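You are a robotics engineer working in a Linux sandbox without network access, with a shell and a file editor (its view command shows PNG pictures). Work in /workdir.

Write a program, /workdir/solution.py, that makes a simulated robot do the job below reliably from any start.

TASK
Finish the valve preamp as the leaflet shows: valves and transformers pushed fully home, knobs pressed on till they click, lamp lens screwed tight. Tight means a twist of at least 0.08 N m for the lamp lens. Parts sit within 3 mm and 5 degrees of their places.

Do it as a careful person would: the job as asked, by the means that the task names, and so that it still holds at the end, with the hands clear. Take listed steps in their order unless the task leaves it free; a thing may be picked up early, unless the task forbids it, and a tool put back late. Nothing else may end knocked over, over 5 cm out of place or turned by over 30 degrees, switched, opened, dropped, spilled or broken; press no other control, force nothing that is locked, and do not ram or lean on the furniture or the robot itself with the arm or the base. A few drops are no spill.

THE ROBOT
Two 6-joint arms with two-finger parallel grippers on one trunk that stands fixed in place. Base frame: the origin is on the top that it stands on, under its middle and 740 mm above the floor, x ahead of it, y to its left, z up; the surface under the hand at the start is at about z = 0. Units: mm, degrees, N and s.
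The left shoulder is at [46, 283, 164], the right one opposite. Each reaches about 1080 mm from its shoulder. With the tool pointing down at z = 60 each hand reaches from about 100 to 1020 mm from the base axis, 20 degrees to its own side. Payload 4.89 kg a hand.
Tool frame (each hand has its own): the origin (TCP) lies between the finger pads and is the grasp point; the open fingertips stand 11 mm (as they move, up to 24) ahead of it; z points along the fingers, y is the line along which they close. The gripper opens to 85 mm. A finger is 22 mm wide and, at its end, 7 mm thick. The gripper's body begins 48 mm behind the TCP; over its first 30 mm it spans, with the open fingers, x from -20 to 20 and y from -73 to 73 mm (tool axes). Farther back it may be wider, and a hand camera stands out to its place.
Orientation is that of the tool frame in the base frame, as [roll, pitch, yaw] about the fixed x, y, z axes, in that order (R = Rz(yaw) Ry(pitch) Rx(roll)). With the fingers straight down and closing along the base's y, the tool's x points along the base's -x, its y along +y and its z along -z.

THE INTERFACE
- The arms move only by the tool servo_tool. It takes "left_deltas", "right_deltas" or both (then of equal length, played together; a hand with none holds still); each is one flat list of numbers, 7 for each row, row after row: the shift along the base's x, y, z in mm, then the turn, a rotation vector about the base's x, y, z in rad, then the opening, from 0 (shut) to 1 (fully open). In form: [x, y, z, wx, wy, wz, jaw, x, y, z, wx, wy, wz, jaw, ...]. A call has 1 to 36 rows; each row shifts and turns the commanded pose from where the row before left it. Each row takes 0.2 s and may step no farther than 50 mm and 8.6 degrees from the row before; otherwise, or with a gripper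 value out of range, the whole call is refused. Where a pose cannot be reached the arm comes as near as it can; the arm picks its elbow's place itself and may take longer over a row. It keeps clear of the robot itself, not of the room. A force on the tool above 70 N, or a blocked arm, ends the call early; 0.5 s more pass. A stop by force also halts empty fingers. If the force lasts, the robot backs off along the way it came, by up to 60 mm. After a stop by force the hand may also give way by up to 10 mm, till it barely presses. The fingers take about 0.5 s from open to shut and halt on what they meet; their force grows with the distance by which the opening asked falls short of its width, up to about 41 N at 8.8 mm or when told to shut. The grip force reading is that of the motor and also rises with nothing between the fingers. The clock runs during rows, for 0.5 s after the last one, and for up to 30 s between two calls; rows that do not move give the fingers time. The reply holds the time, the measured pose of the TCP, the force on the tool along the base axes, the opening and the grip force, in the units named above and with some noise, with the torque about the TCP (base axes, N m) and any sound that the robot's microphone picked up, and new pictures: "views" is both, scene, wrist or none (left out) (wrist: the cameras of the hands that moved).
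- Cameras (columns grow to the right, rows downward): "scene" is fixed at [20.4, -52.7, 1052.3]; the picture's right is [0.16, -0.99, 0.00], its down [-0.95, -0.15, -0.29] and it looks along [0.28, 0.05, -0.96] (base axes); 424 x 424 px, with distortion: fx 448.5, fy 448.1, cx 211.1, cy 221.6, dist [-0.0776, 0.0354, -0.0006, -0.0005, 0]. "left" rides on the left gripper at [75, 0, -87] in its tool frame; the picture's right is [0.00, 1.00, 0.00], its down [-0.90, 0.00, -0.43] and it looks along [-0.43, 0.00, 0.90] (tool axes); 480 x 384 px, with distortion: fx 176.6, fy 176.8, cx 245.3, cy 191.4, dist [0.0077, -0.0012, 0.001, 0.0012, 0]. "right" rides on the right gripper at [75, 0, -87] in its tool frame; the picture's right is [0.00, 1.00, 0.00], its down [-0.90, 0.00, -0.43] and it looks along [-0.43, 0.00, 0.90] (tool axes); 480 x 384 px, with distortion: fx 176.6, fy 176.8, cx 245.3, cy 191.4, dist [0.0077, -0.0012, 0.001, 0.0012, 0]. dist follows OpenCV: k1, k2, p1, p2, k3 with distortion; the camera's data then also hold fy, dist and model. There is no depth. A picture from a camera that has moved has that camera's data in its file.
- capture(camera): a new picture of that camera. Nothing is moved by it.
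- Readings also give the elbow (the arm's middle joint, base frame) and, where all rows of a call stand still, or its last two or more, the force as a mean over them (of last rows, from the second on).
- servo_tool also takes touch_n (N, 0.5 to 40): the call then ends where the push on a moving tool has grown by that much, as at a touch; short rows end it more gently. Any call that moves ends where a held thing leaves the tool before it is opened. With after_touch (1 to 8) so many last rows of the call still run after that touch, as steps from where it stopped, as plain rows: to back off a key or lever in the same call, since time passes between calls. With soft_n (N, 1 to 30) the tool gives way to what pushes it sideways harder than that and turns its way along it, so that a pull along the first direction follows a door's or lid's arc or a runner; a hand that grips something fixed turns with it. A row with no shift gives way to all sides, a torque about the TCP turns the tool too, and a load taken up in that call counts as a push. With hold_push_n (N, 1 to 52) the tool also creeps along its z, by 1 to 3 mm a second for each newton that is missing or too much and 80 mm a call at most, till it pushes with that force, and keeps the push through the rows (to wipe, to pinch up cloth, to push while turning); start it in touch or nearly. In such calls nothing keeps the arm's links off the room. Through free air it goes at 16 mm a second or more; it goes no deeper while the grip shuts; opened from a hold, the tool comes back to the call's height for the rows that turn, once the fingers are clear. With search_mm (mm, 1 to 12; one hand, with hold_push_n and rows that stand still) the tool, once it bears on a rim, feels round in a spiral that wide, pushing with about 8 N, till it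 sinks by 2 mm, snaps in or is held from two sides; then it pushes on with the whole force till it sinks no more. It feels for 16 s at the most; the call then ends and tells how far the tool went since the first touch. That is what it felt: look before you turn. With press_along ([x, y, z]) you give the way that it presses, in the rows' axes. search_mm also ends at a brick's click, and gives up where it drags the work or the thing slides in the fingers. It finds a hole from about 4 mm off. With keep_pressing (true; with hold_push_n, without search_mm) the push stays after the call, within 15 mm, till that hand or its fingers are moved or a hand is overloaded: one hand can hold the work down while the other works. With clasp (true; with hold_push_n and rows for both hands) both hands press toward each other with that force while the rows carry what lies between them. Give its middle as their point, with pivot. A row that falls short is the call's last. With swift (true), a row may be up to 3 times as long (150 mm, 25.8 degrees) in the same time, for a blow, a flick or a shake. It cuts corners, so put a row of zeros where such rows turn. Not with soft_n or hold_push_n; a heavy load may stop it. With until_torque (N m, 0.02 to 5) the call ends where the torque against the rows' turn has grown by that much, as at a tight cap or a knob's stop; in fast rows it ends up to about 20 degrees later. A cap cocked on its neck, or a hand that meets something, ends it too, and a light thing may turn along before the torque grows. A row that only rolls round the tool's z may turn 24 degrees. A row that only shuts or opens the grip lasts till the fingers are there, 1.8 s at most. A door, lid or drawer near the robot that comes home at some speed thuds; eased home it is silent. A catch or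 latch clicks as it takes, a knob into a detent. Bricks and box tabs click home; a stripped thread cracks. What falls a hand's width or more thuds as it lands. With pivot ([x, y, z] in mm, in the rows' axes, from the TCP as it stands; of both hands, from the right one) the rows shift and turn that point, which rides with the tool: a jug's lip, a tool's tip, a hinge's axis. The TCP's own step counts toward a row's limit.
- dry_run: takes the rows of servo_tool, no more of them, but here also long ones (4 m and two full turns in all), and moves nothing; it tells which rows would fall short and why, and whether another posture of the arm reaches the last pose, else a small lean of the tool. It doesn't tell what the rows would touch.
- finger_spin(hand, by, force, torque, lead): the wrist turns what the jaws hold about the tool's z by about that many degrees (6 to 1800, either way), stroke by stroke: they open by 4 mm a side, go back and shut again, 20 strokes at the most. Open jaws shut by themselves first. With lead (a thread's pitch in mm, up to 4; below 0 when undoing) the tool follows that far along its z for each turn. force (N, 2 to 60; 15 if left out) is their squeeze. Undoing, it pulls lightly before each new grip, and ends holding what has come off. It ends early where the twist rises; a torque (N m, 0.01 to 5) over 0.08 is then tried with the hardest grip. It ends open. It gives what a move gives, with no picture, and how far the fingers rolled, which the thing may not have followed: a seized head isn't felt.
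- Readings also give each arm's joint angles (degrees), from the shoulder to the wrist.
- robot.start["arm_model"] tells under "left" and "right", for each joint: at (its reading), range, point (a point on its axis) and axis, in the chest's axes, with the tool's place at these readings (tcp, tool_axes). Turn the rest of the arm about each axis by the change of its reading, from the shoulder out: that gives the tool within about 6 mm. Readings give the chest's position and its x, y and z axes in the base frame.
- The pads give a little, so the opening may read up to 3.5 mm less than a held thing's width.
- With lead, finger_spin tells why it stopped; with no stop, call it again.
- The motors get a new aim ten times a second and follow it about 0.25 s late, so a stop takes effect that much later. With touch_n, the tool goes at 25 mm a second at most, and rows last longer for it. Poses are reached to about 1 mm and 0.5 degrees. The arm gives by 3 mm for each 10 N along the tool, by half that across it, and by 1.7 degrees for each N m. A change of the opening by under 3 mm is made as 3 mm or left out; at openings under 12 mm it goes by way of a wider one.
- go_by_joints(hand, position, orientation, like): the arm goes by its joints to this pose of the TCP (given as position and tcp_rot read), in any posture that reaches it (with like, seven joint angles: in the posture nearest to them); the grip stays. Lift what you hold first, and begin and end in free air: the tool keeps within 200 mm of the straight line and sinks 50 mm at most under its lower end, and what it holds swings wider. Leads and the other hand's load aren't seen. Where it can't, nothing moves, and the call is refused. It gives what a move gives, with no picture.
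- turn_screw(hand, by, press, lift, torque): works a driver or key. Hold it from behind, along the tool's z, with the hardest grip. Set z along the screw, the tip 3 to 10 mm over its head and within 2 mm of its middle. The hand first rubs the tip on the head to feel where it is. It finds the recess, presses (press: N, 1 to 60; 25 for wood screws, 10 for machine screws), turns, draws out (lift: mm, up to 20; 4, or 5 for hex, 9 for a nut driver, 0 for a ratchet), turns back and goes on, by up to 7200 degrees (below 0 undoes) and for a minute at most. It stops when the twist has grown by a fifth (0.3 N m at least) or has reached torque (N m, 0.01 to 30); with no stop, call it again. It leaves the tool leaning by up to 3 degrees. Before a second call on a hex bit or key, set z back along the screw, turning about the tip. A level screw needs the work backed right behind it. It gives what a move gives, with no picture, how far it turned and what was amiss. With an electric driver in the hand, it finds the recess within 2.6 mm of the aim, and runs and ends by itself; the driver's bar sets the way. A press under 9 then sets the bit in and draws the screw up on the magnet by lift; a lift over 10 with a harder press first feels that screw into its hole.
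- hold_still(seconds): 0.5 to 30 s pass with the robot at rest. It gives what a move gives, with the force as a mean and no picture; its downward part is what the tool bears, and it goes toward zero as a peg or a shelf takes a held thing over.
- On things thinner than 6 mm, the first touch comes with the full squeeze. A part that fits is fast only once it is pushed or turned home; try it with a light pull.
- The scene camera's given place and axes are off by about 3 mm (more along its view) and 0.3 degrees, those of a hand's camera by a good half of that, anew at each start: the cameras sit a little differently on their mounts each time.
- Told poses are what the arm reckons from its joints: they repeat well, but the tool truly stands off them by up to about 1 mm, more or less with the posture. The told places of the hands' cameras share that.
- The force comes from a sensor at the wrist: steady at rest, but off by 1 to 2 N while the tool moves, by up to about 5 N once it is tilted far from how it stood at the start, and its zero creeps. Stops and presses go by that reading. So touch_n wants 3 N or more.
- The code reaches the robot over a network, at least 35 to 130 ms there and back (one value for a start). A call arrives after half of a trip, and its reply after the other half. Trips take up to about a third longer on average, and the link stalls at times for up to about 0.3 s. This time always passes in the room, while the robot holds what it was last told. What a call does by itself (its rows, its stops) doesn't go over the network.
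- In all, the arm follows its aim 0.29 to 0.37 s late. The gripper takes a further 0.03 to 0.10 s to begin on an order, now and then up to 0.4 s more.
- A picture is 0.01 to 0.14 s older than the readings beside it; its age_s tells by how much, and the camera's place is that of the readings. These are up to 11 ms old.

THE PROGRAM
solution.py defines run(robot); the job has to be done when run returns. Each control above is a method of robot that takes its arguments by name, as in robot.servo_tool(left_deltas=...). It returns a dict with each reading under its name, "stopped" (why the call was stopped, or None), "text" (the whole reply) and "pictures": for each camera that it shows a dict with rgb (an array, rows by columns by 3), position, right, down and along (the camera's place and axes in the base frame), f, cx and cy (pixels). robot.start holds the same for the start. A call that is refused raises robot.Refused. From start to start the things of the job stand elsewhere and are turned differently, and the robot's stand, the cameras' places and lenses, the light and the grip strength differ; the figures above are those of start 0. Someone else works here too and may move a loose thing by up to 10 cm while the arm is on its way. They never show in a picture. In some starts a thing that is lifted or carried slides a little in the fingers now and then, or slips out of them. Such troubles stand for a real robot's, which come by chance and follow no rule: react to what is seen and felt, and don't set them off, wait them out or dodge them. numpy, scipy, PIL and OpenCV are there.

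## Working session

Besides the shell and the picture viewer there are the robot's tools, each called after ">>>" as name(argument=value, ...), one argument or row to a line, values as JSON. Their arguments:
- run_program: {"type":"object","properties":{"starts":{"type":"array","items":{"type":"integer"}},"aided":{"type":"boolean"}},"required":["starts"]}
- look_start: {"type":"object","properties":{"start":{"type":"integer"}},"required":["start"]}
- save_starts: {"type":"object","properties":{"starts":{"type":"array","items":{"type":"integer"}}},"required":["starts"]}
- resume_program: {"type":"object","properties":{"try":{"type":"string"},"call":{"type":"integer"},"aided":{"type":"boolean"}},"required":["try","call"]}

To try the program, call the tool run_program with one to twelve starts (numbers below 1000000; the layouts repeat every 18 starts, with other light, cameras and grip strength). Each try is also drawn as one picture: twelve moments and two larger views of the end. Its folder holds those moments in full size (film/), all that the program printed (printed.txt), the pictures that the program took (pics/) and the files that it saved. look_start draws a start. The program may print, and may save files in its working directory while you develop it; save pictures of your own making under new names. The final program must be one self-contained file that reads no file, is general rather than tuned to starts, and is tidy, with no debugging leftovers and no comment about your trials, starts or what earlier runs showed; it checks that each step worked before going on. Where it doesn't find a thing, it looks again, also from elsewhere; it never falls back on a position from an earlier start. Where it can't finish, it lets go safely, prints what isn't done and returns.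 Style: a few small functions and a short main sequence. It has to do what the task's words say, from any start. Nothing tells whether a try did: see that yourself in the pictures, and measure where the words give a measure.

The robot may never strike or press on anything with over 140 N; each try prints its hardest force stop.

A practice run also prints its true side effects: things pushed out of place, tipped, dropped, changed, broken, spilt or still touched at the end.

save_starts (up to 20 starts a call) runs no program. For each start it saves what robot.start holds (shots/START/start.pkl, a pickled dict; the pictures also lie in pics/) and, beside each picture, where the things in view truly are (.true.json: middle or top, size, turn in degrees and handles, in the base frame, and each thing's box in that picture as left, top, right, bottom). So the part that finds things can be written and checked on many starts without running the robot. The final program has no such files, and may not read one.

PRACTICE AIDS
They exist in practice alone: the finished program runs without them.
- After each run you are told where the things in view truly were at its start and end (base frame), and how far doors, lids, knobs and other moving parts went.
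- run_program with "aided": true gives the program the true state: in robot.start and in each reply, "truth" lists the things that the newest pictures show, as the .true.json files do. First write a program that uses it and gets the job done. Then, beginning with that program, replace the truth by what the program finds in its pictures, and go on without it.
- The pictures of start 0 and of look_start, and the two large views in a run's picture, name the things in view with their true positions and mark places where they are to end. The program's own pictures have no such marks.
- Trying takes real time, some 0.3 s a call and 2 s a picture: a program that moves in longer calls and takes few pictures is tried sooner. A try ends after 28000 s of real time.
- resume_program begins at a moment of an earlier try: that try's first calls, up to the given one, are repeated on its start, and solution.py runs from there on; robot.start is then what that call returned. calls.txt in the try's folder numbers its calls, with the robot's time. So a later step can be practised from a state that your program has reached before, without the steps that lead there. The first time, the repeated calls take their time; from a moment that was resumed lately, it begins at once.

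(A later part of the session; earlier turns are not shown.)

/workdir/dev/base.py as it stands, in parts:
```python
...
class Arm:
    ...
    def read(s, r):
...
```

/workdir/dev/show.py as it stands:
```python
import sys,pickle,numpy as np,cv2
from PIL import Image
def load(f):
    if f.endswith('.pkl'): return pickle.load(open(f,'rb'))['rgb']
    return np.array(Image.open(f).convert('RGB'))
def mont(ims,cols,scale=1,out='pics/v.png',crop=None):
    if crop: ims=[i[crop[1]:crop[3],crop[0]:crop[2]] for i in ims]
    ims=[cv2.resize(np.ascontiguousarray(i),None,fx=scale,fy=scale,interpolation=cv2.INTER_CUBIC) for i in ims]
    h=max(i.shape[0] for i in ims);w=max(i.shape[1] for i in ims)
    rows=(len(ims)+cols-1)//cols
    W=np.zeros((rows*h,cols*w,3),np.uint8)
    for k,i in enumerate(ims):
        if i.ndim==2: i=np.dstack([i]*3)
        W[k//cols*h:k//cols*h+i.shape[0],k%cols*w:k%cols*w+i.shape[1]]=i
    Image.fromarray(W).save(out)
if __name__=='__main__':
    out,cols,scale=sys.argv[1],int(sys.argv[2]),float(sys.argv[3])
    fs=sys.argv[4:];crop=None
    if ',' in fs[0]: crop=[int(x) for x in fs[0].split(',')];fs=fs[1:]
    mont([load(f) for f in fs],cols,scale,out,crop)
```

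```bash
cd /workdir && mkdir -p src
python3 - <<'E'
import pickle
for n in range(18):
    s=pickle.load(open(f'shots/{n}/start.pkl','rb')); d=pickle.load(open(f'data/survey{n}.pkl','rb'))
    c=[t for t in d['truth'] if 'chassis' in t['name']][0]
    print(n,s['chest position'],c['centre'],c['foot_top_z'],s['left_position'],s['right_position'],[t['centre'][:2] for t in d['truth'] if t['name']=='leaflet'])
for t in pickle.load(open('data/survey1.pkl','rb'))['truth']: print(t['name'],t['centre'])
print(s['arm_model']['left'])
E
cat > src/00_head.py <<'E'
"""Finish the valve preamp: plug in the valves and transformers, press on the knobs, screw in the lens.

The wrist cameras are calibrated on the chassis's sockets and then survey the bench. Each part is
found by fitting its shape to the pictures, picked up where the fingers have room, passed to the
other hand if it has to be set upright, and pushed home by feel. Units: mm, degrees, N.
"""
import itertools
import re
from dataclasses import dataclass, field

import cv2
import numpy as np
from scipy.optimize import least_squares
from scipy.spatial.transform import Rotation

X, Y, Z = np.eye(3)


class Setback(Exception):
    """A step did not work out; the caller may look again and retry."""


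def unit(v):
    return v / np.linalg.norm(v, axis=-1, keepdims=True)


def turn(axis, degrees):
    return Rotation.from_rotvec(np.radians(degrees) * unit(axis)).as_matrix()


def heading(degrees):
    return np.stack([np.cos(np.radians(degrees)), np.sin(np.radians(degrees)), 0 * degrees], -1)


def angle(a, b):
    return np.degrees(np.arccos(np.clip(unit(a) @ unit(b), -1, 1)))


def frame(z, y):
    """Tool axes with the fingers pointing along z and closing as nearly as possible along y."""
    x = unit(np.cross(y, z))
    return np.stack([x, np.cross(z, x), z], -1)


E
cat > src/10_arm.py <<'E'
# ---------------------------------------------------------------- the arms

FULL_OPENING = 85.0
TOOL_LENGTH, WRIST_LINK, SIDE_OFFSET, UPPER_ARM, FOREARM = 242.0, 100.0, 134.0, 425.0, 392.0
CAMERA_MOUNT = np.array([75.0, 0.0, -87.0])


def tip_reach(opening):
    """How far the fingertips stand ahead of the TCP at this opening."""
    return np.sqrt(57.5 ** 2 - (opening / 2 - 5.7) ** 2) - 33


def hand_pieces(opening):
    """The gripper as stacks of rectangles (z, x from, x to, y from, y to) in the tool frame."""
    pad, tip = opening / 2, tip_reach(opening)
    finger = np.array([(tip, -11, 11, pad, pad + 7.5), (tip - 19, -11, 11, pad, pad + 8),
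                       (tip - 38, -14, 14, pad, pad + 24), (tip - 47, -20, 20, pad, pad + 31),
                       (-70, -20, 20, 0, max(66, pad + 27)), (-95, -20, 20, 0, 68)])
    body = np.array([(-48, -20, 20, -22, 22), (-78, -32, 32, -40, 40), (-190, -42, 42, -42, 42)])
    camera = np.array([(-68, 30, 105, -28, 28), (-130, 30, 105, -28, 28)])
    return finger, finger * (1, 1, 1, -1, -1), body, camera


def corners(piece):
    return piece[:, [[1, 3, 0], [2, 3, 0], [2, 4, 0], [1, 4, 0]]].astype(float)


def along_line(points, spacing):
    """The polyline through the points (first axis), cut into steps no longer than the spacing."""
    steps = [np.linspace(a, b, int(np.linalg.norm(b - a, axis=-1).max() / spacing) + 1, endpoint=False)
             for a, b in zip(points, points[1:])]
    return np.concatenate(steps + [points[-1:]])


def hand_points(opening):
    """Points on the gripper's surface, densest near the fingertips."""
    rings = [ring for piece in hand_pieces(opening) for ring in along_line(corners(piece), 6)]
    rings = [ring for k, ring in enumerate(rings) if ring[0, 2] > -45 or k % 3 == 0]
    return np.concatenate([along_line(ring[[0, 1, 2, 3, 0]], 5 if ring[0, 2] > -45 else 14) for ring in rings])


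class Arm:
    """One arm: its readings, its kinematics and its plain moves."""

    def __init__(self, robot, side):
        self.robot, self.side, self.sign = robot, side, 1 if side == "left" else -1
        self.base = np.add(robot.start["chest position"], robot.start["arm_model"][side]["point"][0])
        self.offset = np.zeros(3)        # from this arm's reckoning to the common frame
        self.hand_eye = np.zeros(6)      # how its camera sits on the mount
        self.note(robot.start)
        self.opening = min(self.width, FULL_OPENING)

    def note(self, reply):
        self.p = np.array(reply[self.side + "_position"]) + self.offset
        self.R = Rotation.from_euler("xyz", reply[self.side + "_tcp_rot"], degrees=True).as_matrix()
        self.force = np.array(reply[self.side + "_contact_force"])
        self.width = reply[self.side + "_width"]
        return reply

    def wrist_axes(self, p, z):
        """The normal of the arm's plane and the axis of its fifth joint, for a tool at p along z."""
        v = p - TOOL_LENGTH * z - self.base
        lean = np.arcsin(np.minimum(1, SIDE_OFFSET / np.hypot(v[..., 0], v[..., 1])))
        normal = heading(np.degrees(np.arctan2(v[..., 1], v[..., 0]) + self.sign * lean) + 90)
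        return normal, unit(np.cross(z, normal))

    def rolled(self, p, z, roll):
        """Tool axes at p along z with the last joint at this angle."""
        return turn(z, roll) @ frame(z, np.cross(self.wrist_axes(p, z)[1], z))

    def roll(self, p, R):
        x = self.rolled(p, R[:, 2], 0)[:, 0] @ R
        return np.degrees(np.arctan2(-x[1], x[0]))

    def links(self, p, R):
        """Points along the wrist and forearm at this pose, or None if it is out of reach."""
        normal, fifth = self.wrist_axes(p, R[:, 2])
        wrist = p - TOOL_LENGTH * R[:, 2]
        outer = wrist - WRIST_LINK * fifth
        inner = outer + self.sign * SIDE_OFFSET * normal
        span = np.linalg.norm(inner - self.base)
        if not 150 < span < UPPER_ARM + FOREARM - 8 or abs(self.roll(p, R)) > 168 \
                or np.hypot(*(wrist - self.base)[:2]) < SIDE_OFFSET + 30:
            return None
        lift = np.degrees(np.arccos((UPPER_ARM ** 2 + span ** 2 - FOREARM ** 2) / (2 * UPPER_ARM * span)))
        elbow = self.base + UPPER_ARM * turn(normal, -lift) @ unit(inner - self.base)
        return along_line(np.array([wrist, outer, inner, elbow]), 40)

    def swing(self, start, end):
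        """Poses from start to end that go round the arm's base and keep the last joint in its range."""
        def polar(p, R):
            azimuth = np.degrees(np.arctan2(*(p - self.base)[1::-1]))
            return np.r_[azimuth, np.hypot(*(p - self.base)[:2]), p[2], turn(Z, -azimuth) @ R[:, 2], self.roll(p, R)]

        poses = []
        for azimuth, radius, height, *z, roll in np.linspace(polar(*start), polar(*end), 13):
            p = np.r_[(self.base + radius * heading(azimuth))[:2], height]
            poses.append((p, self.rolled(p, turn(Z, azimuth) @ unit(np.array(z)), roll)))
        return poses

    def rows(self, poses, step, step_turn):
        """Rows for servo_tool that lead through the poses in steps of at most this size."""
        poses = [(self.p, self.R)] + list(poses)
        legs = [np.r_[q - p, Rotation.from_matrix(S @ R.T).as_rotvec()] for (p, R), (q, S) in zip(poses, poses[1:])]
        counts = [int(max(np.linalg.norm(leg[:3]) / step, np.degrees(np.linalg.norm(leg[3:])) / step_turn)) + 1
                  for leg in legs]
        return [np.r_[leg / n, self.opening / FULL_OPENING] for leg, n in zip(legs, counts) for _ in range(n)]

    def still(self, count):
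        return [np.r_[np.zeros(6), self.opening / FULL_OPENING]] * count

    def deltas(self, rows):
        return {self.side + "_deltas": np.ravel(rows).tolist()}

    def servo(self, rows, **options):
        return self.note(self.robot.servo_tool(**self.deltas(rows), **options))

    def can_follow(self, poses):
        return "every row is in reach" in self.robot.dry_run(**self.deltas(self.rows(poses, 1000, 90)))["text"]

    def follow(self, poses, step=45):
        """Move through free air and check that the last pose was reached."""
        rows = self.rows(poses, step, 8.2) + self.still(1)
        for first in range(0, len(rows), 36):
            reply = self.servo(rows[first:first + 36])
            if reply["stopped"]:
                raise Setback(f"the {self.side} arm was stopped: {reply['stopped']}")
        if np.linalg.norm(self.p - poses[-1][0]) > 8:
            raise Setback(f"the {self.side} arm fell short")

    def shift(self, by, step=20):
        self.follow([(self.p + by, self.R)], step)

    def settle(self, p, R):
        """Close in on a nearby pose."""
        for _ in range(3):
            if np.linalg.norm(self.p - p) > 0.3 or Rotation.from_matrix(R @ self.R.T).magnitude() > 0.006:
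                self.servo(self.rows([(p, R)], 15, 5) + self.still(2))

    def feel(self, p, R, force, step=4):
        """Move slowly to a pose; tell whether something was touched on the way."""
        rows = self.rows([(p, R)], max(step, np.linalg.norm(p - self.p) / 33), 3)
        return bool(self.servo(rows + self.still(1), touch_n=force)["stopped"])

    def grip(self, opening):
        self.opening = float(np.clip(opening, 0, FULL_OPENING))
        self.servo(self.still(1))
        return self.servo(self.still(2))


E
cat > build.sh <<'E'
#!/bin/sh
# usage: build.sh [experiment.py]  (with an experiment, the main module is left out unless KEEP=1)
if [ -n "$1" ]; then
  if [ -n "$KEEP" ]; then cat src/*.py dev/exp_head.py "$1" > solution.py; else cat $(ls src/*.py | grep -v main) dev/exp_head.py "$1" > solution.py; fi
else cat src/*.py > solution.py; fi
cat src/*.py > dev/lib.py
E
chmod +x build.sh
cat > dev/exp_head.py <<'E'
import pickle
np.set_printoptions(precision=2, suppress=True)
DOWN = np.diag([-1.0, 1.0, -1.0])
def st(a, r=None, tag=''):
    extra = [l for l in r['text'].split('\n') if not l.startswith(('left', 'right', 'chest', 'time_s'))] if r else ''
    print(tag, a.p, 'F', a.force, 'w', a.width, extra)
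def truth(robot, *names):
    r = robot.capture(camera='scene')
    return [t for t in r.get('truth', []) if any(n in t['name'] for n in names)]
def goto(a, p, R, h=None):
    p = np.array(p, float); h = max(a.p[2], p[2], h or 0)
    up = lambda q: np.r_[q[:2], h]
    a.follow(a.swing((up(a.p), a.R), (up(p), R)) + [(p, R)])
def park0(a):
    p = np.r_[(a.base + 430 * heading(a.sign * 55.0))[:2], 380]
    goto(a, p, a.rolled(p, -Z, 0))
def snap(a, name=None):
    r = a.note(a.robot.capture(camera=a.side))
    pic = dict(r['pictures'][a.side], p=a.p, R=a.R, width=a.width, side=a.side)
    if name: pickle.dump(pic, open(name + '.pkl', 'wb'))
    return pic, r.get('truth', [])
E
```

```text
0 [0.1, -0.0, 164.0] [350.0, 205.0, 52.0] [0.0, 104.0] [507.3, 239.7, 316.9] [549.4, -237.6, 359.7] [[634.0, 90.0]]
1 [-0.2, -0.1, 164.1] [350.0, 305.0, 52.0] [0.0, 104.0] [603.9, 423.4, 315.0] [535.5, -169.9, 295.2] [[634.0, -400.0], [628.0, 183.0]]
2 [0.1, 0.1, 164.2] [300.0, 255.0, 52.0] [0.0, 104.0] [519.2, 212.9, 350.9] [517.1, -216.1, 341.0] [[584.0, -450.0], [570.0, 170.0]]
3 [-0.1, -0.0, 164.0] [350.0, 205.0, 52.0] [0.0, 104.0] [553.4, 88.3, 300.4] [571.5, -325.9, 356.2] [[628.0, 91.0]]
4 [-0.2, 0.1, 164.3] [350.0, 205.0, 52.0] [0.0, 104.0] [536.7, 163.9, 274.7] [524.7, -327.9, 369.5] [[634.0, 90.0]]
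5 [-0.3, -0.2, 164.2] [300.0, 255.0, 52.0] [0.0, 104.0] [597.7, 131.6, 281.0] [514.2, -326.9, 292.7] [[584.0, -450.0], [583.0, 140.0]]
6 [0.1, 0.1, 163.8] [300.0, 155.0, 52.0] [0.0, 104.0] [560.1, 30.9, 337.4] [538.0, -502.5, 293.0] [[581.0, 39.0]]
7 [0.0, 0.0, 164.0] [350.0, 205.0, 52.0] [0.0, 104.0] [526.4, 195.0, 331.0] [663.6, -243.9, 270.9] [[634.0, 90.0]]
8 [-0.3, 0.1, 164.2] [350.0, 205.0, 52.0] [0.0, 104.0] [540.7, 148.5, 354.4] [558.0, -311.3, 352.7] [[631.0, 111.0], [634.0, -500.0]]
9 [0.0, -0.1, 164.0] [350.0, 305.0, 52.0] [0.0, 104.0] [584.1, 243.1, 274.3] [529.7, -184.7, 321.1] [[634.0, -400.0], [634.0, 190.0]]
10 [0.1, -0.1, 164.0] [350.0, 205.0, 52.0] [0.0, 104.0] [510.0, 233.6, 345.4] [602.7, -334.1, 341.0] [[634.0, 90.0]]
11 [-0.0, 0.2, 164.0] [350.0, 205.0, 52.0] [0.0, 104.0] [556.2, 72.0, 321.6] [568.0, -432.3, 320.6] [[619.0, 77.0]]
12 [-0.1, 0.1, 163.8] [350.0, 305.0, 52.0] [0.0, 104.0] [630.6, 326.8, 314.4] [552.8, -98.5, 310.0] [[634.0, -400.0], [634.0, 190.0]]
13 [0.2, -0.2, 164.0] [350.0, 205.0, 52.0] [0.0, 104.0] [463.5, 103.0, 365.7] [613.5, -439.0, 295.9] [[632.0, 84.0]]
14 [0.2, 0.0, 163.9] [350.0, 205.0, 52.0] [0.0, 104.0] [529.1, 187.4, 279.1] [610.1, -398.0, 369.1] [[634.0, 90.0]]
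15 [-0.0, 0.1, 164.1] [350.0, 255.0, 52.0] [0.0, 104.0] [636.6, 188.9, 289.0] [505.0, -322.3, 308.0] [[634.0, -450.0], [634.0, 140.0]]
16 [0.0, -0.2, 164.0] [350.0, 255.0, 52.0] [0.0, 104.0] [574.0, 232.9, 367.0] [542.7, -141.8, 270.2] [[634.0, -450.0], [634.0, 140.0]]
17 [0.2, -0.0, 164.0] [350.0, 305.0, 52.0] [0.0, 104.0] [488.0, 375.6, 273.9] [558.3, -57.3, 299.7] [[634.0, -400.0], [623.0, 204.0]]
tall glass valve [465.0, 5.0, 62.0]
short glass valve [184.0, 205.0, 16.0]
short glass valve [318.0, 117.0, 16.0]
transformer module [437.0, -139.0, 18.0]
metal valve [574.0, -106.0, 16.0]
transformer module [158.0, -166.0, 17.0]
control knob [484.0, 211.0, 10.0]
control knob [272.0, 28.0, 14.0]
control knob [180.0, -83.0, 10.0]
lamp lens [299.0, -97.0, 13.0]
tweeter [470.0, -175.0, 12.0]
felt block [470.0, -265.0, 13.0]
leaflet [634.0, -400.0, 133.0]
woofer [380.0, -175.0, 19.0]
crossover board [380.0, -265.0, 14.0]
port tube [295.0, -175.0, 18.0]
leaflet [628.0, 183.0, 133.0]
valve rack [370.0, 5.0, 10.0]
preamp chassis [350.0, 305.0, 52.0]
yellow band t-shirt [578.0, 745.0, 35.0]
thumb nut [285.0, -290.0, 7.0]
thumb nut [250.0, -245.0, 7.0]
metal valve [80.0, 158.0, 15.0]
{'at': [-12.22, -10.46, 0.0, 110.15, 99.68, 90.0, -12.2], 'range': [[-170.0, 170.0], [-95.0, 112.0], [0.0, 0.0], [2.0, 164.0], [-66.0, 273.0], [-170.0, 170.0], [-175.0, 175.0]], 'point': [[60.0, 420.0, 0.0], [89.2, 285.1, 0.0], [89.2, 285.1, 0.0], [-13.9, 396.8, 418.0], [363.7, 478.6, 352.0], [390.6, 354.5, 352.0], [488.3, 375.6, 252.0]], 'axis': [[0.0, 0.0, -1.0], [-0.2116, 0.9774, 0.0], [0.0, 0.0, 0.0], [-0.2116, 0.9774, 0.0], [0.2116, -0.9774, 0.0], [0.9774, 0.2116, -0.0002], [0.0002, 0.0001, 1.0]], 'slides': [False, False, False, False, False, False, False], 'tcp': [488.3, 375.6, 109.9], 'tool_axes':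 [[-1.0, -0.0003, 0.0002], [-0.0003, 1.0, -0.0001], [-0.0002, -0.0001, -1.0]]}
```

```bash
cd /workdir && cat > dev/e1.py <<'E'
def run(robot):
    L, R = Arm(robot, 'left'), Arm(robot, 'right')
    park0(L)
    R.grip(0)
    t = tip_reach(0)
    goto(R, (420, 112, 120), DOWN, 300)
    for zt in (44, 36, 30, 24, 18, 12, 6):
        R.follow([(np.array([420, 112, zt + t]), DOWN)], 15); R.settle(np.array([420, 112, zt + t]), DOWN)
        h = R.feel(np.array([420, 145, zt + t]), DOWN, 3, 1.0)
        print('tipz', zt, 'behind', 54 - zt, h, 'thick', round(148 - R.p[1], 1), R.force)
        R.follow([(np.array([420, 112, zt + t]), DOWN)], 15)
    print([(t['centre'], t['yaw']) for t in truth(robot, 'chassis', 'short')])
    R.shift(Z * 100)
    D = turn(Z, 90) @ DOWN
    goto(R, (420, 120, 120), D)
    for zt in (36, 18, 10, 4):
        R.follow([(np.array([420, 120, zt + t]), D)], 15); R.settle(np.array([420, 120, zt + t]), D)
        h = R.feel(np.array([420, 145, zt + t]), D, 3, 1.0)
        print('side tipz', zt, 'behind', 54 - zt, h, 'thick', round(148 - R.p[1], 1), R.force)
        R.follow([(np.array([420, 120, zt + t]), D)], 15)
    R.shift(Z * 100)
    goto(R, (318, 117, 110), DOWN)
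    R.grip(20)
    snap(R, 'a0')
    for F, dx in ((3, -15), (6, -15), (10, -15)):
        c = [t['centre'] for t in truth(robot, 'short') if t['centre'][1] < 150][0]
        R.settle(np.array([c[0], c[1], 70]), DOWN)
        h = R.feel(np.array([c[0], c[1], 40]), DOWN, 3, 2)
        st(R, None, 'touch %s' % h)
        r = R.servo(R.rows([(R.p + X * dx, R.R)], 3, 3), hold_push_n=F)
        st(R, r, 'drag')
        R.shift(Z * 25)
        print(F, c, [t['centre'] for t in truth(robot, 'short') if t['centre'][1] < 150][0])
    snap(R, 'a1')
    R.shift(Z * 100)
E
./build.sh dev/e1.py
```

```text
(no output)
```

>>> run_program(
  starts=[1],
  aided=true,
)

```text
start 1: the program crashed; ended at 143 s after 74 calls; force stops 0; side effects: none; picture: runs/010_start1/film.png
truly, at the start (base frame, mm): tall glass valve middle [465.0, 5.0, 62.0], turned -90.0 degrees; short glass valve middle [184.0, 205.0, 16.0], turned -74.0 degrees; short glass valve middle [318.0, 117.0, 16.0], turned 160.0 degrees; transformer module middle [437.0, -139.0, 18.0], turned -108.0 degrees; metal valve middle [574.0, -106.0, 16.0], turned -4.0 degrees; transformer module middle [158.0, -166.0, 17.0], turned 167.0 degrees; control knob middle [484.0, 211.0, 10.0], turned -138.0 degrees; control knob middle [272.0, 28.0, 14.0], turned -90.0 degrees; control knob middle [180.0, -83.0, 10.0], turned 117.0 degrees; lamp lens middle [299.0, -97.0, 13.0], turned -96.0 degrees; tweeter middle [470.0, -175.0, 12.0], turned -90.0 degrees; felt block middle [470.0, -265.0, 13.0], turned -90.0 degrees; woofer middle [380.0, -175.0, 19.0], turned -90.0 degrees; leaflet middle [634.0, -400.0, 133.0], turned -90.0 degrees; leaflet middle [628.0, 183.0, 133.0], turned -92.0 degrees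; crossover board middle [380.0, -265.0, 14.0], turned -90.0 degrees
truly, at the end (base frame, mm): tall glass valve middle [465.0, 4.0, 62.0], turned -90.0 degrees; short glass valve middle [184.0, 205.0, 16.0], turned -74.0 degrees; short glass valve middle [318.0, 117.0, 16.0], turned 160.0 degrees; transformer module middle [437.0, -139.0, 18.0], turned -108.0 degrees; metal valve middle [80.0, 158.0, 15.0], turned 109.0 degrees; metal valve middle [574.0, -106.0, 16.0], turned -4.0 degrees; control knob middle [484.0, 211.0, 10.0], turned -138.0 degrees; control knob middle [272.0, 27.0, 14.0], turned -90.0 degrees; control knob middle [180.0, -83.0, 10.0], turned 117.0 degrees; lamp lens middle [299.0, -97.0, 13.0], turned -96.0 degrees; valve rack middle [370.0, 4.0, 10.0], turned -90.0 degrees; preamp chassis middle [350.0, 305.0, 52.0], turned -90.0 degrees; leaflet middle [628.0, 183.0, 133.0], turned -92.0 degrees; woofer middle [380.0, -175.0, 19.0], turned -90.0 degrees; tweeter middle [470.0, -175.0, 12.0], turned -90.0 degrees; felt block middle [470.0, -265.0, 13.0], turned -90.0 degrees
tipz 44 behind 10 True thick 12.2 [-0.3 -1.1  0. ]
tipz 36 behind 18 True thick 12.9 [-0.5 -1.7  0.2]
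tipz 30 behind 24 True thick 12.8 [-0.1 -0.7  0. ]
tipz 24 behind 30 True thick 12.9 [-1.1 -1.   0. ]
tipz 18 behind 36 True thick 13.7 [-0.3 -1.5 -0.2]
tipz 12 behind 42 True thick 20.5 [ 0.3  0.2 -0.3]
tipz 6 behind 48 True thick 30.0 [ 0.1 -0.3 -0.4]
[([318.0, 117.0, 16.0], 160.0), ([350.0, 305.0, 52.0], -90.0)]
side tipz 36 behind 18 True thick 11.1 [ 0.4 -0.4  0.6]
side tipz 18 behind 36 True thick 11.3 [-0.3 -1.1  0.3]
side tipz 10 behind 44 True thick 13.9 [ 0.1 -0.7  0.3]
side tipz 4 behind 50 True thick 14.6 [-0.5 -0.5  0.1]
Traceback (most recent call last):
  File "solution.py", line 239, in run
    snap(R, 'a0')
    ~~~~^^^^^^^^^
  File "solution.py", line 212, in snap
    r = a.note(a.robot.capture(camera=a.side))
  File "solution.py", line 98, in note
    self.p = np.array(reply[self.side + "_position"]) + self.offset
                      ~~~~~^^^^^^^^^^^^^^^^^^^^^^^^^
KeyError: 'right_position'
```

```bash
cd /workdir && sed -i 's/r = a.note(a.robot.capture(camera=a.side))/r = a.robot.capture(camera=a.side)/' dev/exp_head.py && cat > dev/e1.py <<'E'
def run(robot):
    L, R = Arm(robot, 'left'), Arm(robot, 'right')
    park0(L)
    R.grip(40)
    t = tip_reach(R.width); print(R.width, t)
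    goto(R, (190, 60, 60), DOWN, 300)
    R.feel(np.array([190, 60, 15]), DOWN, 3, 1.5); st(R, None, 'table'); R.shift(Z * 60)
    goto(R, (420, 100, 120), DOWN)
    for zt in (52, 50, 48, 46, 43, 36, 24):
        R.follow([(np.array([420, 106, zt + t]), DOWN)], 15); R.settle(np.array([420, 106, zt + t]), DOWN)
        h = R.feel(np.array([420, 128, zt + t]), DOWN, 3, 1.0)
        print('tipz', zt, 'behind', 54 - zt, h, 'thick', round(148 - R.p[1] - R.width / 2, 1), R.force)
        R.follow([(np.array([420, 106, zt + t]), DOWN)], 15)
    R.shift(Z * 50)
    goto(R, (318, 117, 110), DOWN)
    R.grip(19)
    snap(R, 'a0')
    for F, dx in ((3, -15), (6, -15), (10, -15)):
        c = [t['centre'] for t in truth(robot, 'short') if t['centre'][1] < 150][0]
        R.settle(np.array([c[0], c[1], 70]), DOWN)
        h = R.feel(np.array([c[0], c[1], 40]), DOWN, 3, 2)
        st(R, None, 'touch %s' % h)
        r = R.servo(R.rows([(R.p + X * dx, R.R)], 3, 3), hold_push_n=F)
        st(R, r, 'drag')
        R.shift(Z * 25)
        print(F, c, [t['centre'] for t in truth(robot, 'short') if t['centre'][1] < 150][0])
    snap(R, 'a1')
    R.shift(Z * 100)
E
./build.sh dev/e1.py
```

```text
(no output)
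```

>>> run_program(
  starts=[1],
  aided=true,
)

```text
start 1: the program ran to its end; ended at 129 s after 77 calls; force stops 0; side effects: none; picture: runs/011_start1/film.png
truly, at the start (base frame, mm): tall glass valve middle [465.0, 5.0, 62.0], turned -90.0 degrees; short glass valve middle [184.0, 205.0, 16.0], turned -74.0 degrees; short glass valve middle [318.0, 117.0, 16.0], turned 160.0 degrees; transformer module middle [437.0, -139.0, 18.0], turned -108.0 degrees; metal valve middle [574.0, -106.0, 16.0], turned -4.0 degrees; transformer module middle [158.0, -166.0, 17.0], turned 167.0 degrees; control knob middle [484.0, 211.0, 10.0], turned -138.0 degrees; control knob middle [272.0, 28.0, 14.0], turned -90.0 degrees; control knob middle [180.0, -83.0, 10.0], turned 117.0 degrees; lamp lens middle [299.0, -97.0, 13.0], turned -96.0 degrees; tweeter middle [470.0, -175.0, 12.0], turned -90.0 degrees; felt block middle [470.0, -265.0, 13.0], turned -90.0 degrees; woofer middle [380.0, -175.0, 19.0], turned -90.0 degrees; leaflet middle [634.0, -400.0, 133.0], turned -90.0 degrees; leaflet middle [628.0, 183.0, 133.0], turned -92.0 degrees; crossover board middle [380.0, -265.0, 14.0], turned -90.0 degrees
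truly, at the end (base frame, mm): tall glass valve middle [465.0, 5.0, 62.0], turned -90.0 degrees; short glass valve middle [184.0, 205.0, 16.0], turned -74.0 degrees; short glass valve middle [290.0, 122.0, 16.0], turned 117.0 degrees; transformer module middle [437.0, -139.0, 18.0], turned -108.0 degrees; metal valve middle [80.0, 158.0, 15.0], turned 109.0 degrees; metal valve middle [574.0, -106.0, 16.0], turned -4.0 degrees; transformer module middle [158.0, -166.0, 17.0], turned 167.0 degrees; control knob middle [484.0, 211.0, 10.0], turned -138.0 degrees; control knob middle [272.0, 28.0, 14.0], turned -90.0 degrees; control knob middle [180.0, -83.0, 10.0], turned 117.0 degrees; lamp lens middle [299.0, -97.0, 13.0], turned -96.0 degrees; valve rack middle [370.0, 5.0, 10.0], turned -90.0 degrees; preamp chassis middle [350.0, 305.0, 52.0], turned -90.0 degrees; port tube middle [295.0, -175.0, 18.0], turned -90.0 degrees; woofer middle [380.0, -175.0, 19.0], turned -90.0 degrees; leaflet middle [628.0, 183.0, 133.0], turned -92.0 degrees
40.5 22.628657183146174
table [190.   60.1  22.2] F [ 0.3 -0.7  1.5] w 40.5 
tipz 52 behind 2 True thick 5.0 [-0.4 -1.2  1.3]
tipz 50 behind 4 True thick 6.6 [-0.4 -2.2 -0.1]
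tipz 48 behind 6 True thick 8.2 [-0.6 -0.9  0. ]
tipz 46 behind 8 True thick 12.2 [-0.1 -1.4  0.3]
tipz 43 behind 11 True thick 13.4 [ 0.4 -1.9  0. ]
tipz 36 behind 18 True thick 13.9 [ 0.1 -1.5 -0.1]
tipz 24 behind 30 True thick 14.0 [ 0.3 -1.8  0.3]
touch True [318.5 117.5  51.5] F [-0.5 -0.1  0. ] w 19.1 
drag [303.5 116.7  48.1] F [0.8 0.1 1.3] w 19.6 []
3 [318.0, 117.0, 16.0] [313.0, 117.0, 15.0]
touch True [313.2 117.   50.6] F [0.7 0.  0.9] w 19.1 
drag [299.  116.5  48. ] F [ 1.6 -0.8  4.6] w 20.0 []
6 [313.0, 117.0, 15.0] [301.0, 120.0, 16.0]
touch True [301.3 119.9  50.3] F [-0.6  0.2  0.1] w 19.1 
drag [288.4 120.3  47.4] F [ 3.7 -0.6 10.5] w 20.5 []
10 [301.0, 120.0, 16.0] [290.0, 122.0, 16.0]
```

```bash
cd /workdir && df -h . | tail -1; ls runs/011_start1 runs/011_start1/pics; du -sh runs; tail -5 runs/011_start1/calls.txt; cat runs/011_start1/pics/*right.json | head -c 900; python3 dev/show.py pics/v.png 2 1.5 runs/011_start1/a0.pkl runs/011_start1/a1.pkl
```

```text
/dev/vda        252G  1.9G   80G   3% /
runs/011_start1:
a0.pkl
a1.pkl
calls.txt
film
film.png
pics
printed.txt
solution.py

runs/011_start1/pics:
000_left.json
000_left.png
000_right.json
000_right.png
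000_scene.json
000_scene.png
069_right.json
069_right.png
070_scene.json
070_scene.png
076_scene.json
076_scene.png
077_scene.json
077_scene.png
085_scene.json
085_scene.png
086_scene.json
086_scene.png
094_scene.json
094_scene.png
095_right.json
095_right.png
323M	runs
73 124.6 s servo_tool
74 126.6 s servo_tool
75 126.7 s capture
76 126.8 s capture
77 128.9 s servo_tool
{"position": [461.0, -169.5, 381.9], "right": [-0.0004, 1.0, -0.0001], "down": [0.9027, 0.0005, 0.4301], "along": [0.4301, 0.0, -0.9027], "f": 176.6, "cx": 245.3, "cy": 191.4, "fy": 176.8, "dist": [0.0077, -0.0012, 0.001, 0.0012, 0], "model": "radial", "age_s": 0.048}{"position": [243.5, 117.1, 196.5], "right": [-0.0009, 1.0, 0.0002], "down": [0.9029, 0.0007, 0.43], "along": [0.43, 0.0006, -0.9029], "f": 176.6, "cx": 245.3, "cy": 191.4, "fy": 176.8, "dist": [0.0077, -0.0012, 0.001, 0.0012, 0], "model": "radial", "age_s": 0.029}{"position": [211.7, 119.6, 154.7], "right": [0.0003, 1.0, 0.0069], "down": [0.9027, -0.0033, 0.4302], "along": [0.4303, 0.0061, -0.9027], "f": 176.6, "cx": 245.3, "cy": 191.4, "fy": 176.8, "dist": [0.0077, -0.0012, 0.001, 0.0012, 0], "model": "radial", "age_s": 0.025}
```

View /workdir/pics/v.png

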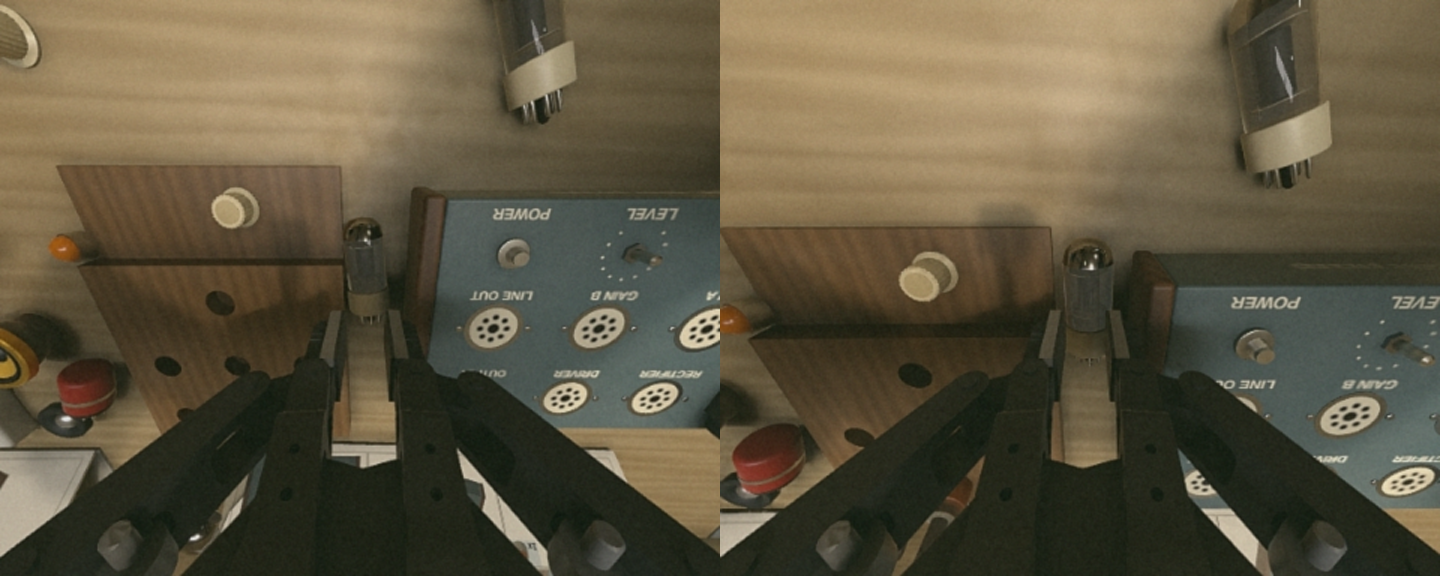

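```bash
cd /workdir && python3 - <<'E'
s=open('src/10_arm.py').read()
a=s.index("    finger = np.array(["); b=s.index("    body = np.array")
s=s[:a]+'''    finger = np.array([(tip, -11, 11, pad, pad + 7), (tip - 5.5, -11, 11, pad, pad + 7.5),
                       (tip - 7, -11, 11, pad, pad + 13.5), (tip - 35, -11, 11, pad, pad + 14),
                       (tip - 42, -14, 14, pad, pad + 21), (tip - 49, -16, 16, pad, pad + 31),
                       (-70, -20, 20, 0, max(66, pad + 27)), (-95, -20, 20, 0, 68)])
'''+s[b:]
open('src/10_arm.py','w').write(s)
E
cat > dev/e2.py <<'E'
def aimed(arm, target, height, roll, z=-Z):
    """pose whose camera axis hits target"""
    p = np.array(target, float) + Z * height
    for _ in range(4):
        R = arm.rolled(p, z, roll); along = R @ np.array([-0.43, 0, 0.903])
        cam = np.array(target) - along * (height / -along[2])
        p = cam - R @ CAMERA_MOUNT
    return p, R
def run(robot):
    L, R = Arm(robot, 'left'), Arm(robot, 'right')
    D = dict(survey=[], cal=[], close=[]); T = []
    def take(a, kind, **k):
        pic, tr = snap(a); D[kind].append(dict(pic, **k))
        for t in tr:
            if 'size' in t and not any(u['name'] == t['name'] and np.allclose(u['centre'], t['centre'], atol=4) for u in T): T.append(t)
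    def go(a, p, Rm, h=290):
        p = np.array(p, float)
        if a.links(p, Rm) is None: return False
        h = max(a.p[2], p[2], h); up = lambda q: np.r_[q[:2], h]
        path = a.swing((up(a.p), a.R), (up(p), Rm)) + [(p, Rm)]
        if not a.can_follow(path): print('no', a.side, p); return False
        a.follow(path); return True
    for a, b in ((R, L), (L, R)):
        park0(b)
        for x, ys in ((640, (340, 200, 60)), (500, (60, 200, 340)), (360, (340, 200, 60)), (220, (60, 200)), (140, (130,))):
            for y in ys:
                if go(a, (x, a.sign * y, 290), DOWN): take(a, 'survey')
    c = np.array([t for t in T if 'chassis' in t['name']][0]['centre']) + (20, 0, 0)
    parts = [t for t in T if any(k in t['name'] for k in ('valve', 'transformer', 'knob', 'lens')) and 'rack' not in t['name']]
    for a, b in ((L, R), (R, L)):
        park0(b)
        for dy, roll, z in ((0, -135, -Z), (50, -45, -Z), (-50, 45, -Z), (0, 135, -Z), (-30, 0, unit(-Z + .45 * X)), (30, 0, unit(-Z + .45 * Y * -a.sign))):
            if go(a, *aimed(a, c + dy * Y, 200, roll, z), h=0): take(a, 'cal')
        for t in parts:
            q = np.array(t['centre'])
            if (q[1] > -40) != (a is L): continue
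            first = True
            for roll in (-120, 0, 120):
                if go(a, *aimed(a, q, 190 if q[0] < 590 else 230, roll), h=250 if first else 0): take(a, 'close', part=t['centre']); first = False
    D['truth'] = T
    pickle.dump(D, open('set.pkl', 'wb')); print(len(T), len(parts), [len(D[k]) for k in D])
E
./build.sh dev/e2.py
```

```text
(no output)
```

>>> run_program(
  starts=[18],
  aided=true,
)

```text
start 18: the program ran to its end; ended at 419 s after 220 calls; force stops 0; side effects: none; picture: runs/012_start18/film.png
truly, at the start (base frame, mm): tall glass valve middle [465.0, -95.0, 62.0], turned -90.0 degrees; short glass valve middle [283.0, -70.0, 19.0], turned 169.0 degrees; short glass valve middle [196.0, -70.0, 16.0], turned -170.0 degrees; transformer module middle [486.0, 76.0, 17.0], turned -110.0 degrees; metal valve middle [287.0, 5.0, 19.0], turned 118.0 degrees; metal valve middle [314.0, -207.0, 16.0], turned -160.0 degrees; transformer module middle [572.0, -221.0, 17.0], turned -176.0 degrees; control knob middle [125.0, -1.0, 10.0], turned 14.0 degrees; control knob middle [224.0, 62.0, 10.0], turned 69.0 degrees; control knob middle [57.0, -69.0, 10.0], turned 136.0 degrees; lamp lens middle [175.0, 74.0, 10.0], turned -156.0 degrees; leaflet middle [634.0, 90.0, 133.0], turned -90.0 degrees; tweeter middle [470.0, -275.0, 12.0], turned -90.0 degrees; preamp chassis middle [350.0, 205.0, 52.0], turned -90.0 degrees; woofer middle [380.0, -275.0, 19.0], turned -90.0 degrees; felt block middle [470.0, -365.0, 13.0], turned -90.0 degrees
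truly, at the end (base frame, mm): tall glass valve middle [465.0, -95.0, 62.0], turned -90.0 degrees; short glass valve middle [283.0, -70.0, 19.0], turned 169.0 degrees; short glass valve middle [196.0, -70.0, 16.0], turned -170.0 degrees; transformer module middle [486.0, 76.0, 17.0], turned -110.0 degrees; metal valve middle [287.0, 5.0, 19.0], turned 118.0 degrees; metal valve middle [314.0, -207.0, 16.0], turned -160.0 degrees; transformer module middle [572.0, -221.0, 17.0], turned -176.0 degrees; control knob middle [125.0, -1.0, 10.0], turned 14.0 degrees; control knob middle [224.0, 62.0, 10.0], turned 69.0 degrees; control knob middle [57.0, -69.0, 10.0], turned 136.0 degrees; lamp lens middle [175.0, 74.0, 10.0], turned -156.0 degrees; port tube middle [295.0, -275.0, 18.0], turned -90.0 degrees; thumb nut middle [250.0, -345.0, 7.0], turned 90.0 degrees; valve rack middle [370.0, -95.0, 10.0], turned -90.0 degrees; woofer middle [380.0, -275.0, 19.0], turned -90.0 degrees; thumb nut middle [285.0, -390.0, 7.0], turned 90.0 degrees
no right [ 46.97 -57.21 113.  ]
25 11 [24, 12, 32, 25]
```

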